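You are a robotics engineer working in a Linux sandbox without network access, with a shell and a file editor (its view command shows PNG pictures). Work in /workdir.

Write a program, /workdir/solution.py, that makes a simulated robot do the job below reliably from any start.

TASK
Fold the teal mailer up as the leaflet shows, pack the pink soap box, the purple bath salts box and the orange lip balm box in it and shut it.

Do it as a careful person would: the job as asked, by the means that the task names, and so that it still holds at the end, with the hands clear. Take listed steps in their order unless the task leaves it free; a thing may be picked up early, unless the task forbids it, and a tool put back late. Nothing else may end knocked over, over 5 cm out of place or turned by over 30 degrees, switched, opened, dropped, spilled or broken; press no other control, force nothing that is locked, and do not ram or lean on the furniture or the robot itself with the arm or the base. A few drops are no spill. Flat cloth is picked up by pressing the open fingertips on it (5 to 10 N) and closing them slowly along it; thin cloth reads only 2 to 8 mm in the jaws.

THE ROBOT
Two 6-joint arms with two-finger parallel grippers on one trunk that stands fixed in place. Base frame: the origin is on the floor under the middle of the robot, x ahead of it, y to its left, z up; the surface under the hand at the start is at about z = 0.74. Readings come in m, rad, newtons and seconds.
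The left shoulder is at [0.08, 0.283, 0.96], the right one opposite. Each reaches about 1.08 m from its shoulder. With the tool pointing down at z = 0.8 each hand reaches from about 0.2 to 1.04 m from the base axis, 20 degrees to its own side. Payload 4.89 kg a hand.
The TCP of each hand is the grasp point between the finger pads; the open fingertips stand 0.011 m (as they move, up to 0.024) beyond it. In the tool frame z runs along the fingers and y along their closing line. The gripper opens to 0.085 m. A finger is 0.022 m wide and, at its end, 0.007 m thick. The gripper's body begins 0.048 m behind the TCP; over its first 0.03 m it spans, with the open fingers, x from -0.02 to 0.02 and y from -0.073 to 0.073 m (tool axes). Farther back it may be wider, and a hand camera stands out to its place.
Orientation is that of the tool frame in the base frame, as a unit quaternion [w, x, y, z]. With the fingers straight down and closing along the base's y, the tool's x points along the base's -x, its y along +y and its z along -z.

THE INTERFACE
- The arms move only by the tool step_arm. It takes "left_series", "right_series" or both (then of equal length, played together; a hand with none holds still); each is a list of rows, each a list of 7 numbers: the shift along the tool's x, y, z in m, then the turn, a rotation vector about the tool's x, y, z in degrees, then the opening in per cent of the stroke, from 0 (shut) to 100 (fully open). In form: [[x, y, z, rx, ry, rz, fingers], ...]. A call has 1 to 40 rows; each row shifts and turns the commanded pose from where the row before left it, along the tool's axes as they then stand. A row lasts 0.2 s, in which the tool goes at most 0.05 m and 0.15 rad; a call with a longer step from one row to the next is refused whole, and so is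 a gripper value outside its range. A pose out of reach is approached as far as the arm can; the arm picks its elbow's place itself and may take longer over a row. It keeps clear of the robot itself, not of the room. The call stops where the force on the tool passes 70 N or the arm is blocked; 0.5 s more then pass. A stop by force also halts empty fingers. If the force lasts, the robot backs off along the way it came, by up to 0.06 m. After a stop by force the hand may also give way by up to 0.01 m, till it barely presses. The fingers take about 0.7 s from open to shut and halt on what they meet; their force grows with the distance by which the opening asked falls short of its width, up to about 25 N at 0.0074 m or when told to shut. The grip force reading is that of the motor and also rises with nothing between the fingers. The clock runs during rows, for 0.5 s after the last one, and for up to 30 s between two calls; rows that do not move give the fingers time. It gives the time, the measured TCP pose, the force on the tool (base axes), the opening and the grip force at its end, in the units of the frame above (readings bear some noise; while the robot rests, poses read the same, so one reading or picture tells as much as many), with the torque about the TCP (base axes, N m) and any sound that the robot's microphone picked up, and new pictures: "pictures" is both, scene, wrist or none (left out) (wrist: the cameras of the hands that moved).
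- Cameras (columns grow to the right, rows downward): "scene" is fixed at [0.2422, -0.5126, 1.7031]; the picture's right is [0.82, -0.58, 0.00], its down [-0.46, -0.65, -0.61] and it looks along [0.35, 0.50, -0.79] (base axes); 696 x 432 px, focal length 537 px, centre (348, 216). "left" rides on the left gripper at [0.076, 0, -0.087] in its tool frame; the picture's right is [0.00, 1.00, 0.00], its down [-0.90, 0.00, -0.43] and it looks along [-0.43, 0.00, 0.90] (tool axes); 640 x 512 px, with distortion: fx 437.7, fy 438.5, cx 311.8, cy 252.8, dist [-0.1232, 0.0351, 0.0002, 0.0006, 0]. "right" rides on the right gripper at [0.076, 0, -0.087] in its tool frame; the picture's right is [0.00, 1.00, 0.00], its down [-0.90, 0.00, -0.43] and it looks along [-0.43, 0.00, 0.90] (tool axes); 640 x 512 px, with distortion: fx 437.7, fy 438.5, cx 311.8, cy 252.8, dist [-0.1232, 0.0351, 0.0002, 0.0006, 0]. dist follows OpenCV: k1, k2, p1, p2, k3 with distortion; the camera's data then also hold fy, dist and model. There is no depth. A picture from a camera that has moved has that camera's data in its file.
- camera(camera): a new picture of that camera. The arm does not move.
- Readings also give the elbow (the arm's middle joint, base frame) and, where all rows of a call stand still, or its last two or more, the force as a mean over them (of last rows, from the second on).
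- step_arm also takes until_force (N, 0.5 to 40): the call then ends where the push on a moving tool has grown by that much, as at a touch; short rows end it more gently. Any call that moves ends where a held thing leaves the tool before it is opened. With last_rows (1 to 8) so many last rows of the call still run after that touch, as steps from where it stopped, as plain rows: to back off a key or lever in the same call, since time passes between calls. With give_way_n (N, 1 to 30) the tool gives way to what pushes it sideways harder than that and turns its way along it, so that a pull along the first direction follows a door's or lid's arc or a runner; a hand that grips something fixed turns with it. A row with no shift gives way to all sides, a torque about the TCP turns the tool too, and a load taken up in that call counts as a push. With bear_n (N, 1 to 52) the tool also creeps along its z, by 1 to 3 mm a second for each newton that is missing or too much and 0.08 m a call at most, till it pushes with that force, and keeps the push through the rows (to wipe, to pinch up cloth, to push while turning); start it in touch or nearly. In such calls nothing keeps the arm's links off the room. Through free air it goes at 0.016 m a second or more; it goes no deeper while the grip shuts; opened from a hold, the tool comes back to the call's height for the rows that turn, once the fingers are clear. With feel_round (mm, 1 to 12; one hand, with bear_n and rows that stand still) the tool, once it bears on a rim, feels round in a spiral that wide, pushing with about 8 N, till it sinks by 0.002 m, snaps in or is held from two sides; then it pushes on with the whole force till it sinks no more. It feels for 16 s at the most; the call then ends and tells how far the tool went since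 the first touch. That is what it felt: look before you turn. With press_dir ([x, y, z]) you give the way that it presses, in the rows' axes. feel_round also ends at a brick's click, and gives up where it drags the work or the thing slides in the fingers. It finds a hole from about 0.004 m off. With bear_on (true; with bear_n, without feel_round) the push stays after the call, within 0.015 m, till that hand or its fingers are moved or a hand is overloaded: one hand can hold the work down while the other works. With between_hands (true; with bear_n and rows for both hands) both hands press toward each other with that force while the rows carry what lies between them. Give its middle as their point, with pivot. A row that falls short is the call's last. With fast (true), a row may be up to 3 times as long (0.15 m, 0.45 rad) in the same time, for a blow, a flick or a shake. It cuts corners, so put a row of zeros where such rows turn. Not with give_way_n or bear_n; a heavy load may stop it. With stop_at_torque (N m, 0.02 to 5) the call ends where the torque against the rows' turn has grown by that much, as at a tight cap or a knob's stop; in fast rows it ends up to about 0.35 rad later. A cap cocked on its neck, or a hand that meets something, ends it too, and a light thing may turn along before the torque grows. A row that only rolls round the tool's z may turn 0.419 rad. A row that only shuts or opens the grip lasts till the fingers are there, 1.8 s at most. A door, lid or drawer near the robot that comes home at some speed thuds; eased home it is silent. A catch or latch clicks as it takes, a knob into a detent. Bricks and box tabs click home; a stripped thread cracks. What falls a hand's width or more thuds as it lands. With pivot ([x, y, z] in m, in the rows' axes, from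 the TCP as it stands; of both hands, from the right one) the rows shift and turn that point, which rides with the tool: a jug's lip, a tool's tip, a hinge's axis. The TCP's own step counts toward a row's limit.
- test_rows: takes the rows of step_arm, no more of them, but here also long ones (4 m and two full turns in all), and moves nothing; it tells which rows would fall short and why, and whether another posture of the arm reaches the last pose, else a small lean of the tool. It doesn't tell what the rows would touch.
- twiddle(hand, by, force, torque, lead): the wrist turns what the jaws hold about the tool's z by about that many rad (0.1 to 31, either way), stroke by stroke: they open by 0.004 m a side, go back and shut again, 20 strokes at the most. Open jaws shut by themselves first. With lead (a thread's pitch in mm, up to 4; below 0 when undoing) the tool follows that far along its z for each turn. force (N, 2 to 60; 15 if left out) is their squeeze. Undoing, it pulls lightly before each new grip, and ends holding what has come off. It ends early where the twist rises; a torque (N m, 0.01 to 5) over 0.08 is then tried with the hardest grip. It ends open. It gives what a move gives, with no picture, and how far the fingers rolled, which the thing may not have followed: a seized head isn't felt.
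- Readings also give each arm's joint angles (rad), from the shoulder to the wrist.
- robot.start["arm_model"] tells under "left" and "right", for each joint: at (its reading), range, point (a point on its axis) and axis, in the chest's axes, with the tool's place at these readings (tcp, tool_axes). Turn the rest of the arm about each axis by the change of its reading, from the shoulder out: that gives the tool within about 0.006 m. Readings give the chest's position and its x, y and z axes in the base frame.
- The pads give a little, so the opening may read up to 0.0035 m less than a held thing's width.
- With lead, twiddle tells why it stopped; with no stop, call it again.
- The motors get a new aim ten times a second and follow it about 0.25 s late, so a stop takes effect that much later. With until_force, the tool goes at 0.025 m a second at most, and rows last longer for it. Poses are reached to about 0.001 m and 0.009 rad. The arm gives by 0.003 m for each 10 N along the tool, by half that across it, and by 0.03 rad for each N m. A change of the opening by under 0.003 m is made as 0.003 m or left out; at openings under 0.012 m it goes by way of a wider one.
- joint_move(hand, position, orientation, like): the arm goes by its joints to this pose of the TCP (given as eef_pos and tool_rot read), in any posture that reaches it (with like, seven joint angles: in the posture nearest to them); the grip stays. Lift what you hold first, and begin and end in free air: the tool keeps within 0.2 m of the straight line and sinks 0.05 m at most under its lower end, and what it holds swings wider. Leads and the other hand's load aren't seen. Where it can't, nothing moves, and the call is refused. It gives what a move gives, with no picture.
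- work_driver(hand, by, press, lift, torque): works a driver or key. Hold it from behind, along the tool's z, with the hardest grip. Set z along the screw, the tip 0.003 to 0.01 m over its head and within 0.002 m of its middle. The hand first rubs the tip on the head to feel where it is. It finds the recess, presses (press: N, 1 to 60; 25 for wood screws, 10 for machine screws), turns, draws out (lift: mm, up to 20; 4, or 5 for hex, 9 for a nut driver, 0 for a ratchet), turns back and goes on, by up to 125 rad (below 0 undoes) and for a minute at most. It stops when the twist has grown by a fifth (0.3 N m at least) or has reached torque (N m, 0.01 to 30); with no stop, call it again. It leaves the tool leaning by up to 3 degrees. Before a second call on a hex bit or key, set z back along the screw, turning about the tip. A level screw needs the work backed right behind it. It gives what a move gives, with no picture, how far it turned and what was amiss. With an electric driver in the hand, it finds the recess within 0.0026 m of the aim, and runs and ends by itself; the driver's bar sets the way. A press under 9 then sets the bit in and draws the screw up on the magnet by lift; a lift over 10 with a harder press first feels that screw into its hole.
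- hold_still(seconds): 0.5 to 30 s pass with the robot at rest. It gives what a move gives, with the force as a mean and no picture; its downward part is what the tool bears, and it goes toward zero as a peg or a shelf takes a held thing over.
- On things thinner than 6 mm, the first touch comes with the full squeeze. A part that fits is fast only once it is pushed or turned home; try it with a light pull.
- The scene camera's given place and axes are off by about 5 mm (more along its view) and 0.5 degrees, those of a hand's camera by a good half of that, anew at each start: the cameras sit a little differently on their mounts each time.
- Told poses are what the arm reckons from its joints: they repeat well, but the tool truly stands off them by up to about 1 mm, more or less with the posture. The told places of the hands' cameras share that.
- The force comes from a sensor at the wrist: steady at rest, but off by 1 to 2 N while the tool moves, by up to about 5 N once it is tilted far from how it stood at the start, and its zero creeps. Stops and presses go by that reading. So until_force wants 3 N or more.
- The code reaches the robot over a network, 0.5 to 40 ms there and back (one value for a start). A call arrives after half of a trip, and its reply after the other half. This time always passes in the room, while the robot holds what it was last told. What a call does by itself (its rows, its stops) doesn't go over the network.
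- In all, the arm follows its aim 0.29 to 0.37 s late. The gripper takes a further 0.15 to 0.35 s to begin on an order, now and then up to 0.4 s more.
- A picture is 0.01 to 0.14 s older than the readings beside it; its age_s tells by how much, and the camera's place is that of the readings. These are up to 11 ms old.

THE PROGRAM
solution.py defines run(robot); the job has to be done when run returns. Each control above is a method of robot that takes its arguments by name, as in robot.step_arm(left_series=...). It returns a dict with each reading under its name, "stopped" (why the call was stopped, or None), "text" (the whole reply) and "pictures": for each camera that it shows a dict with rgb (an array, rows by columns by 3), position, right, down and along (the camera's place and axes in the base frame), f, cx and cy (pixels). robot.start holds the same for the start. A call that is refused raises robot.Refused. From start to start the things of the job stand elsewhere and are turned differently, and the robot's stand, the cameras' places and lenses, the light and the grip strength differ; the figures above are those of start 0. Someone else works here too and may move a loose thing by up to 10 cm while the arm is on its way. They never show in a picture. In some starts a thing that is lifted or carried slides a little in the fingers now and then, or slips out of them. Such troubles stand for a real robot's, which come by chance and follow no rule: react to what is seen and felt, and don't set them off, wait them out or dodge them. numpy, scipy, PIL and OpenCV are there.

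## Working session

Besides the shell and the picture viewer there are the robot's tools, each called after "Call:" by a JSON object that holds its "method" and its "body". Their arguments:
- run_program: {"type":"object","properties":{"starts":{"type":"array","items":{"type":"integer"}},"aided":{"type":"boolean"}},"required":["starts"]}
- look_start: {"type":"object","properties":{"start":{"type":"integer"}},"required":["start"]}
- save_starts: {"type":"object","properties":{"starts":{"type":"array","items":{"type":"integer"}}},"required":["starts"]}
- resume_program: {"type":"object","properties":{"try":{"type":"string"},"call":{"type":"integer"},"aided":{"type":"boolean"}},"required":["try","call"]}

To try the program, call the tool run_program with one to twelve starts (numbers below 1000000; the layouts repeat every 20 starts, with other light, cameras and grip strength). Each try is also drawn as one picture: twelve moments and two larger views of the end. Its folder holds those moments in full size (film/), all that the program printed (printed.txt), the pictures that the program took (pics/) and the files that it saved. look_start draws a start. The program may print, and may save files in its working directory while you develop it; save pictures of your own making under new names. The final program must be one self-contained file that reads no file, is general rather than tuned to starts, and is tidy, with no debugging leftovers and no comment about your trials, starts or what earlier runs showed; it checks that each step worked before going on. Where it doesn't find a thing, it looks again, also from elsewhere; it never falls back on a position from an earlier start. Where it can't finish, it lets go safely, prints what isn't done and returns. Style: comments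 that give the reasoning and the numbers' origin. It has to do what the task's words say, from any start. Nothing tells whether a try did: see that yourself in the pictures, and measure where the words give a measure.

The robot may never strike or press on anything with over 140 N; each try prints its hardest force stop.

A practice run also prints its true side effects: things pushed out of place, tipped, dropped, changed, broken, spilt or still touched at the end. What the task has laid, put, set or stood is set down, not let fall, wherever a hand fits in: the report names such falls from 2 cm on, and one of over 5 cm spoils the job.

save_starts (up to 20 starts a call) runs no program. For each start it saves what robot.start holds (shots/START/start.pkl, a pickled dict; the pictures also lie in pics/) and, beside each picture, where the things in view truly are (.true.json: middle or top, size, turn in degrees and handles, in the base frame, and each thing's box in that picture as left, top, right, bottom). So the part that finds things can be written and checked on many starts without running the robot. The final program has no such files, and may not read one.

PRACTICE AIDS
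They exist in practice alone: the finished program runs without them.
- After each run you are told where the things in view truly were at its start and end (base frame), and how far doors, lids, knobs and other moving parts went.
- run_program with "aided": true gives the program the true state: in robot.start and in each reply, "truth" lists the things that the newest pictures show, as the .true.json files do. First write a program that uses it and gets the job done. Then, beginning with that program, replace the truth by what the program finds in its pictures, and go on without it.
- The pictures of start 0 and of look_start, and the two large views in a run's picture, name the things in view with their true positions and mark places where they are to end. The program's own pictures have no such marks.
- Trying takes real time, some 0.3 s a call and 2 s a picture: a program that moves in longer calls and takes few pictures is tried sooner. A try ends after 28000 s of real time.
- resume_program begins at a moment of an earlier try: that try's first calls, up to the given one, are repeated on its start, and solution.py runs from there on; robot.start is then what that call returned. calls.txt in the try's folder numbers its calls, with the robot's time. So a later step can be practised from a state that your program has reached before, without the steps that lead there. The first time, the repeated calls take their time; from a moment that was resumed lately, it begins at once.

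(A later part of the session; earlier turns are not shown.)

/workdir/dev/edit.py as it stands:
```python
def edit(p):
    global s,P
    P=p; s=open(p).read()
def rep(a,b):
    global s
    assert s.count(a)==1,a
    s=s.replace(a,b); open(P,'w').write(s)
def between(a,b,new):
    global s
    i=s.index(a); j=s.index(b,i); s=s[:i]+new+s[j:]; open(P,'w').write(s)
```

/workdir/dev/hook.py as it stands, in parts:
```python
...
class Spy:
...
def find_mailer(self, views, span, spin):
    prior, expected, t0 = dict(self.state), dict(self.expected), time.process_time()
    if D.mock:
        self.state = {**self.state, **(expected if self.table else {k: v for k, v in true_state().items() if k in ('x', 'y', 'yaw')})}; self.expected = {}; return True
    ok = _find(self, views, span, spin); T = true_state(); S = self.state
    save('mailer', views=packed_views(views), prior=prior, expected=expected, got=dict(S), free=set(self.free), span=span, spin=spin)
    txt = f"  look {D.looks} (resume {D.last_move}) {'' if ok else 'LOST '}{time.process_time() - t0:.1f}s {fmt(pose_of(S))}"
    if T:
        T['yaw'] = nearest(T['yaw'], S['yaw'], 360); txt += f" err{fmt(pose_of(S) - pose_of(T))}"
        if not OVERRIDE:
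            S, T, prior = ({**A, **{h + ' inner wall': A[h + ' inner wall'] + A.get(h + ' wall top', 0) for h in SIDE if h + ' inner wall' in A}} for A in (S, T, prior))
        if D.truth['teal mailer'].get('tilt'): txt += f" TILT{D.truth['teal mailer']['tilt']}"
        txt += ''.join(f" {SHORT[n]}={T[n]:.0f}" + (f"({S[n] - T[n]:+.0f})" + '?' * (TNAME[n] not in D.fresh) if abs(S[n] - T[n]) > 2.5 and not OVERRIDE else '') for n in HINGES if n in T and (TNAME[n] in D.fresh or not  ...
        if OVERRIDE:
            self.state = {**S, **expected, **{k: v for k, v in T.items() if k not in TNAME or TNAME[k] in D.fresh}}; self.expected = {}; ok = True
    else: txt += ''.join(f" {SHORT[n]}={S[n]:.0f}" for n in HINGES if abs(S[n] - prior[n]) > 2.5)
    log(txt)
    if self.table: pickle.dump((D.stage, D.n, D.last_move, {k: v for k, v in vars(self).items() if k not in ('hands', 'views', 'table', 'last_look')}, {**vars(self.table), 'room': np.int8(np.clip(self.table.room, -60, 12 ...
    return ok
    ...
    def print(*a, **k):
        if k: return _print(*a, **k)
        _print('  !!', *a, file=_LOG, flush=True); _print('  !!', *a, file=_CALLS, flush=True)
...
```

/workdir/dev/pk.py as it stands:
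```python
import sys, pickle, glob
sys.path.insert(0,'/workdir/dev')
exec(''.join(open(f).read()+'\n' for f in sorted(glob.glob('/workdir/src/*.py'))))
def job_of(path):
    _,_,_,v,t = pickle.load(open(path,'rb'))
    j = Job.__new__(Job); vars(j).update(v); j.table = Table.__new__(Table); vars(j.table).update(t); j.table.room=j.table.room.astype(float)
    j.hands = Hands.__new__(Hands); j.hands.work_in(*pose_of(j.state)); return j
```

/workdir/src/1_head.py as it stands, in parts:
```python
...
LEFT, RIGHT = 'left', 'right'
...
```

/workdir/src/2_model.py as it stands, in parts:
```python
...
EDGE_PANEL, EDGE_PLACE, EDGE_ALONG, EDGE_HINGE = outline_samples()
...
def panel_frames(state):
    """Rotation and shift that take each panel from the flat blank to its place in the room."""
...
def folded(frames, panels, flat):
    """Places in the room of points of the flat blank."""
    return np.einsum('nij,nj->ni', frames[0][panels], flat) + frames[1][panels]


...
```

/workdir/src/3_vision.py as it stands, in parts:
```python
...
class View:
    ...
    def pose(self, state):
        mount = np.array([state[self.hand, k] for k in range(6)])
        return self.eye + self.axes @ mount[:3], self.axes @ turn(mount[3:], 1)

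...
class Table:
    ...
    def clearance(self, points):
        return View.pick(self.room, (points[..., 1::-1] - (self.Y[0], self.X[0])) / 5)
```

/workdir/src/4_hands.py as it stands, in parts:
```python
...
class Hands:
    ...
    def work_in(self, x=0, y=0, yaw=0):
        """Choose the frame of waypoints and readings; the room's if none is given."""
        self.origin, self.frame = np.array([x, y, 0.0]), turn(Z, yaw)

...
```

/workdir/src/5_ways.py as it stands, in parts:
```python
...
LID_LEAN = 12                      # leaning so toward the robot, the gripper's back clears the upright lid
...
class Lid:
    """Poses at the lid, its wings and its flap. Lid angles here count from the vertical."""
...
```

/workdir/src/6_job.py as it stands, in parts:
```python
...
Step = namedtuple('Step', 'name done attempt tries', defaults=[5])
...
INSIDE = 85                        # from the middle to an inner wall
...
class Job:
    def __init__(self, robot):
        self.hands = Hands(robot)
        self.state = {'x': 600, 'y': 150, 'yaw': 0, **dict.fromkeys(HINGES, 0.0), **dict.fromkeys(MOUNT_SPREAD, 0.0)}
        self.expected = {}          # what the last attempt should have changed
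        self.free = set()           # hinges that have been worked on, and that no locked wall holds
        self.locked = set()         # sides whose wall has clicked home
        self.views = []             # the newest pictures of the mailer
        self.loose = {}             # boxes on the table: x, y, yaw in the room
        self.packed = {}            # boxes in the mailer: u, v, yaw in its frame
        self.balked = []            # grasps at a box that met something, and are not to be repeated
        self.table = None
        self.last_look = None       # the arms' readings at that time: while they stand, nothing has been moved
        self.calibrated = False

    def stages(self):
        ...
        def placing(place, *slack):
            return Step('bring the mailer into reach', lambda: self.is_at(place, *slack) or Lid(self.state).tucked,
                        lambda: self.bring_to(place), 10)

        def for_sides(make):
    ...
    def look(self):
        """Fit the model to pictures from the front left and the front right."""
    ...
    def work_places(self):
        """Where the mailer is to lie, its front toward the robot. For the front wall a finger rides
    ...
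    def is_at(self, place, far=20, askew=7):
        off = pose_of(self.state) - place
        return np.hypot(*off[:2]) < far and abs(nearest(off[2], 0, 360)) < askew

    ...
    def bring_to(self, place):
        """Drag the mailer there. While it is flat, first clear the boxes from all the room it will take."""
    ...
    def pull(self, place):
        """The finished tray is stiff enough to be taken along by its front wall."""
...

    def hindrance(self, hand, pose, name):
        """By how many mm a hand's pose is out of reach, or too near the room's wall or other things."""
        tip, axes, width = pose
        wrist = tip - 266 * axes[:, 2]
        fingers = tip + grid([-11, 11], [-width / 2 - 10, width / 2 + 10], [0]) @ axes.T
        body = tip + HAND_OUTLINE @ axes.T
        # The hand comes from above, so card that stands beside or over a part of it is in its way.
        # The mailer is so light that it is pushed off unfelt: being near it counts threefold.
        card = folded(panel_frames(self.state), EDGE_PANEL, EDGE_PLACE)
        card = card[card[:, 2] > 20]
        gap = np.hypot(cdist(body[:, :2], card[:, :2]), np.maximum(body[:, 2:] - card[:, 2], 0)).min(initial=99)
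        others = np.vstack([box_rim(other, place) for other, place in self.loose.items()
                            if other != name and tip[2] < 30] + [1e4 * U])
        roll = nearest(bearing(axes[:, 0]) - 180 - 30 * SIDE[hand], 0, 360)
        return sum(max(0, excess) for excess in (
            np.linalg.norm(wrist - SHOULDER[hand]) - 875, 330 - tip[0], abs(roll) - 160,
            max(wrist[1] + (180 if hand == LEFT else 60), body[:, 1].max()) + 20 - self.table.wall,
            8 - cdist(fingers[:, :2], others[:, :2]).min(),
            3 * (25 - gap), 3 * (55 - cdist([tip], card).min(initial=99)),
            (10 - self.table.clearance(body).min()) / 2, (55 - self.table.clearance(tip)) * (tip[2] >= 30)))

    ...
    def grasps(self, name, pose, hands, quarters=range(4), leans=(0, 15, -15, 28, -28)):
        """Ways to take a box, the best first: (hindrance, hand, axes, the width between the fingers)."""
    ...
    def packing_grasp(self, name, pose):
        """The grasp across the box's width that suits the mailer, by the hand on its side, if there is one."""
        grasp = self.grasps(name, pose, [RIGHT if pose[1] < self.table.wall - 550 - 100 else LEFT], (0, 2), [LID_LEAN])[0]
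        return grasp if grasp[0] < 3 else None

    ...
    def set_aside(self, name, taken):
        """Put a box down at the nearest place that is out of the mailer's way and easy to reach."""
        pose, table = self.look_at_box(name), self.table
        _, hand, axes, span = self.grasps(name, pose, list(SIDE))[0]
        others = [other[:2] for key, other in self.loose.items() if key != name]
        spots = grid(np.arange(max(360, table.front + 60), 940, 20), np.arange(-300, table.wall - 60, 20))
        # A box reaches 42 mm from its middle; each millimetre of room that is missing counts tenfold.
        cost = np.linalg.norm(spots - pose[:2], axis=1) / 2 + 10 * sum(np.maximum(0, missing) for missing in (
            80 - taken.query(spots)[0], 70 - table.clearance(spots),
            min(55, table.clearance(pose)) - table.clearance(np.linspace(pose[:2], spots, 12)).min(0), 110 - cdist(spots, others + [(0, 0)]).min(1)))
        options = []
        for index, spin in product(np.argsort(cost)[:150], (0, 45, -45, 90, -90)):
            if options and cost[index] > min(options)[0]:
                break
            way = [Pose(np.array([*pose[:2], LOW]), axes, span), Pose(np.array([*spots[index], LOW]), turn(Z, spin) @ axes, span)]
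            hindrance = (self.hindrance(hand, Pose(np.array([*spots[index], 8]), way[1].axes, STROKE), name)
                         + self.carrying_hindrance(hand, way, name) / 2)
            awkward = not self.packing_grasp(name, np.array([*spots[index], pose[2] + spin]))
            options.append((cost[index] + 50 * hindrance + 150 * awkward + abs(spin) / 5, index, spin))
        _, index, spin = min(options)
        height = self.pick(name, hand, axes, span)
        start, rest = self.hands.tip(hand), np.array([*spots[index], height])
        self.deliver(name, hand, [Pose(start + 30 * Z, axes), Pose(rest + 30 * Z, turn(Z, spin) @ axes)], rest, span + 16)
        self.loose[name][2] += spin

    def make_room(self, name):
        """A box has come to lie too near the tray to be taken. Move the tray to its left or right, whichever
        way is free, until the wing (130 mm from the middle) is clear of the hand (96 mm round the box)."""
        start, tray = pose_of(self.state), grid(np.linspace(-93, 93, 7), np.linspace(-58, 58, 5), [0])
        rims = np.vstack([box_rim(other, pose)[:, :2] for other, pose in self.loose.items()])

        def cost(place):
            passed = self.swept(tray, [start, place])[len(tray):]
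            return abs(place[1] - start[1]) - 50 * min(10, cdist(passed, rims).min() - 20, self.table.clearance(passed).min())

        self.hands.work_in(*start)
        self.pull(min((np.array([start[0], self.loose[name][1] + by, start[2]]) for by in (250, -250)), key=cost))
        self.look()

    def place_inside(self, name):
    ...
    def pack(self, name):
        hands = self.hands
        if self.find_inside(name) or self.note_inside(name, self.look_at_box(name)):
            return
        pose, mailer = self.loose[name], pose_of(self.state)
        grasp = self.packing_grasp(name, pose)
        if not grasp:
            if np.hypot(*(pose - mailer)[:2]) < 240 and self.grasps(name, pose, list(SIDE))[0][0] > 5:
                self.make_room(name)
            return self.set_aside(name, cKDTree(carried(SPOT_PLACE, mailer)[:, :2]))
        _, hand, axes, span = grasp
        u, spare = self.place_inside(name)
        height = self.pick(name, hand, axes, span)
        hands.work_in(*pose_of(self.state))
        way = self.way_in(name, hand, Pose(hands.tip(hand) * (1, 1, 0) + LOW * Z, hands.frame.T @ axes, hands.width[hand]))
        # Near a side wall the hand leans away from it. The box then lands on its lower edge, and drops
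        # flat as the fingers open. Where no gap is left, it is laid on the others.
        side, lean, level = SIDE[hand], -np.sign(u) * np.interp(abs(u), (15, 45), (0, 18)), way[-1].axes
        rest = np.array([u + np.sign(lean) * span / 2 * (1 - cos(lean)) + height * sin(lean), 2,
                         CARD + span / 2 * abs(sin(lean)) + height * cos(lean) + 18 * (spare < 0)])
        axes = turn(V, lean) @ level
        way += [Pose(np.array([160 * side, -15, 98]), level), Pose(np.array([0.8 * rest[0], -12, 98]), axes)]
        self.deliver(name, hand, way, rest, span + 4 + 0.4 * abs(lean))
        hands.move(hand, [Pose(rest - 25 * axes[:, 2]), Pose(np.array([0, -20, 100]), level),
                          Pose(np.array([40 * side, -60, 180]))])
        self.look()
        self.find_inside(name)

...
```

View /workdir/runs/080_start34/film.png

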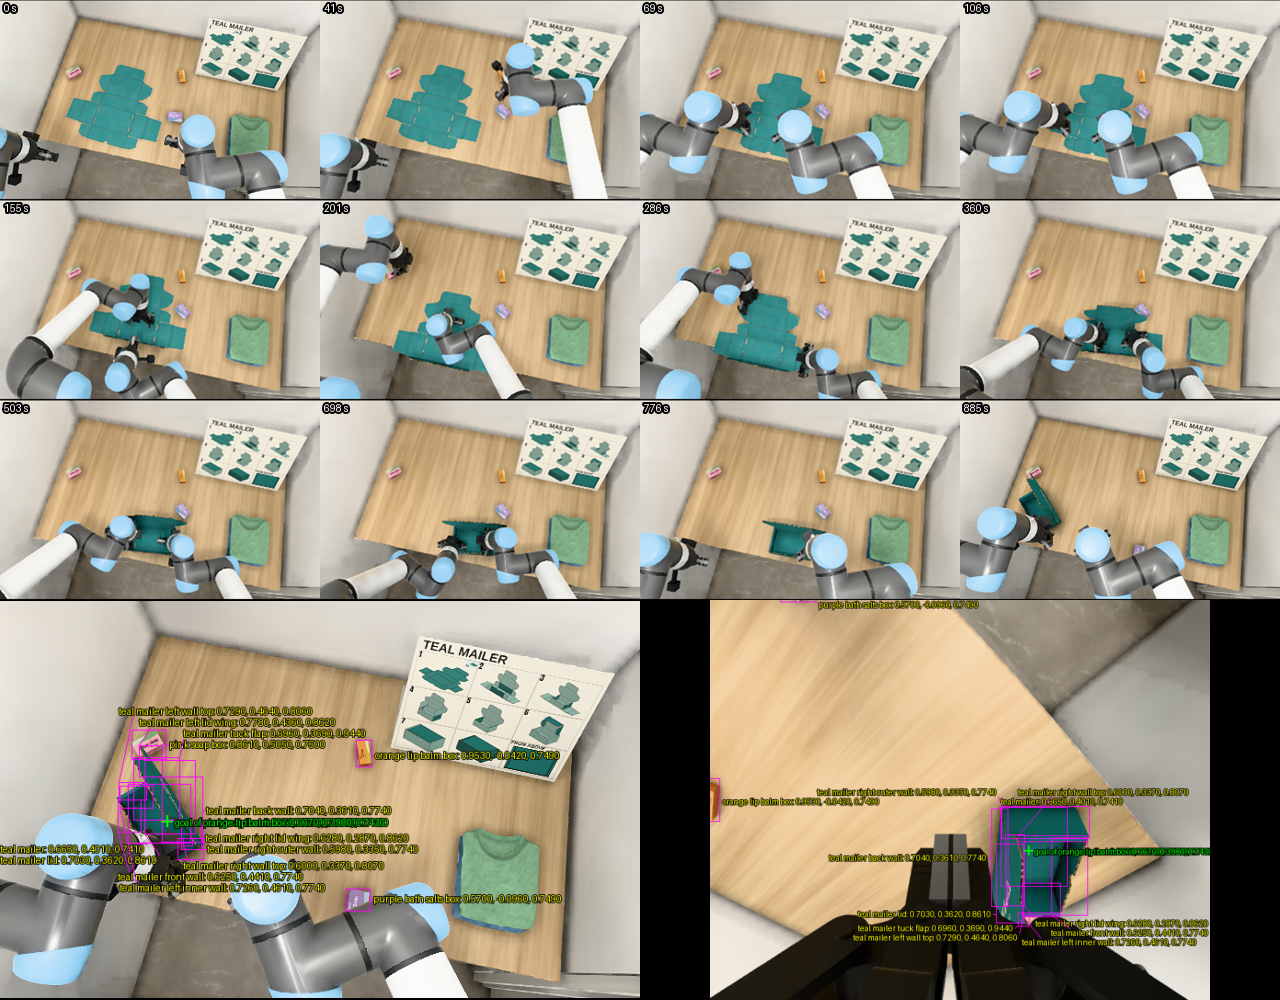

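```bash
cd /workdir; cat > /tmp/e.py <<'E'
exec(open('/workdir/dev/edit.py').read())
edit('/workdir/src/6_job.py')
rep('''        self.table = None
''','''        self.moved_for = None       # the box that the tray was last moved away from
        self.table = None
''')
rep('''            return Step('bring the mailer into reach', lambda: self.is_at(place, *slack) or Lid(self.state).tucked,
                        lambda: self.bring_to(place), 10)''','''            return Step('bring the mailer into reach',
                        lambda: self.is_at(place, *slack) or Lid(self.state).tucked or self.moved_for in self.loose,
                        lambda: self.bring_to(place), 10)''')
rep('''    def hindrance(self, hand, pose, name):''','''    def standing_card(self):
        """Points on the edges of the card that stands up, and one far away in case there is none."""
        card = folded(panel_frames(self.state), EDGE_PANEL, EDGE_PLACE)
        return np.vstack([card[card[:, 2] > 20], 1e4 * U])

    def hindrance(self, hand, pose, name):''')
rep('''        card = folded(panel_frames(self.state), EDGE_PANEL, EDGE_PLACE)
        card = card[card[:, 2] > 20]
        gap = np.hypot(cdist(body[:, :2], card[:, :2]), np.maximum(body[:, 2:] - card[:, 2], 0)).min(initial=99)
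''','''        card = self.standing_card()
        gap = np.hypot(cdist(body[:, :2], card[:, :2]), np.maximum(body[:, 2:] - card[:, 2], 0)).min()
''')
rep("cdist([tip], card).min(initial=99)","cdist([tip], card).min()")
rep('''        grasp = self.grasps(name, pose, [RIGHT if pose[1] < self.table.wall - 550 - 100 else LEFT], (0, 2), [LID_LEAN])[0]
''','''        middle = self.state['y'] if self.locked else self.work_places()[2, 1]
        grasp = self.grasps(name, pose, [RIGHT if pose[1] < middle - INSIDE else LEFT], (0, 2), [LID_LEAN])[0]
''')
between("        # A box reaches 42 mm","        options = []\n        for index, spin",'''        paths = np.linspace(pose[:2], spots, 16)
        off_card = cKDTree(self.standing_card()[:, :2]).query(paths)[0]
        # A box reaches 42 mm from its middle; each millimetre of room that is missing counts tenfold.
        cost = np.linalg.norm(spots - pose[:2], axis=1) / 2 + 10 * sum(np.maximum(0, missing) for missing in (
            80 - taken.query(spots)[0], 70 - table.clearance(spots), 110 - cdist(spots, others + [(0, 0)]).min(1),
            min(55, table.clearance(pose)) - table.clearance(paths).min(0),
            3 * (np.minimum(off_card[0], 70) - off_card.min(0))))
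''')
rep('''        self.hands.work_in(*start)
        self.pull(min((np.array([start[0], self.loose[name][1] + by, start[2]]) for by in (250, -250)), key=cost))
        self.look()
''','''        self.moved_for = name
        self.hands.work_in(*start)
        self.pull(min((np.array([start[0], self.loose[name][1] + by, start[2]]) for by in (250, -250)), key=cost))
''')
rep('''                self.make_room(name)
''','''                return self.make_room(name)
''')
edit('/workdir/dev/hook.py')
rep("if k not in ('hands', 'views', 'table', 'last_look')}","if k not in ('hands', 'views', 'table', 'last_look', 'balked')}")
E
python3 /tmp/e.py; grep -n "self.locked" src/6_job.py | cut -c1-150; sed -n '/def fold_side/,/def hold_ears/p' src/6_job.py | tail -14; python3 - <<'E'
exec(open('/workdir/dev/pk.py').read())
import time
j=job_of('/workdir/runs/069_start34/024_job.pkl'); t=time.time()
for _ in range(20): j.work_places()
print((time.time()-t)/20)
E
```

```text
33:        self.locked = set()         # sides whose wall has clicked home
65:             *for_sides(lambda side: Step(f'lock the {side} wall', lambda: side in self.locked,
226:        if len(self.locked) == 2:
369:        side, (place, width) = SIDE[holder], (30, 0) if holder in self.locked else (38, 24)
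378:        return [] if hand in self.locked else [end for end in ('back', 'front') if self.state[f'{hand} {end} ear'] < 66]
451:                if holder not in self.locked:
463:            self.locked.add(hand)
465:            if holder in self.locked:
552:        middle = self.state['y'] if self.locked else self.work_places()[2, 1]
        finally:                    # a wall that springs against both fingers would take the mailer up with them
            hands.grip(hand, STROKE)
            hands.move(hand, [side_pose(side, (side * hands.tip(hand)[0], height), 0, STROKE) for height in (60, 110)], step=12)
        self.look()
        # A wall that is not held by its tabs springs back to about 50 degrees.
        if self.state[hand + ' outer wall'] > 78 and (hands.clicked or outer > 78):
            self.locked.add(hand)
            held = {f'{hand} {name}': 90 for name in SIDE_PANELS}
            if holder in self.locked:
                held.update({'front wall': 89.5, 'back wall': 89.5})
            self.state.update(held)
            self.free -= set(held)

    def hold_ears(self, hand):
0.0010075807571411134
```

```bash
cd /workdir; wc -l src/*; ls runs | tail -20
```

```text
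    71 src/1_head.py
   108 src/2_model.py
   379 src/3_vision.py
   210 src/4_hands.py
   168 src/5_ways.py
   817 src/6_job.py
  1753 total
075_start133
075_start136
075_start137
075_start139
075_start142
075_start151
075_start154
079_start154
079_start160
079_start163
079_start170
079_start180
079_start186
079_start187
079_start199
079_start234
079_start251
079_start269
079_start286
080_start34
```

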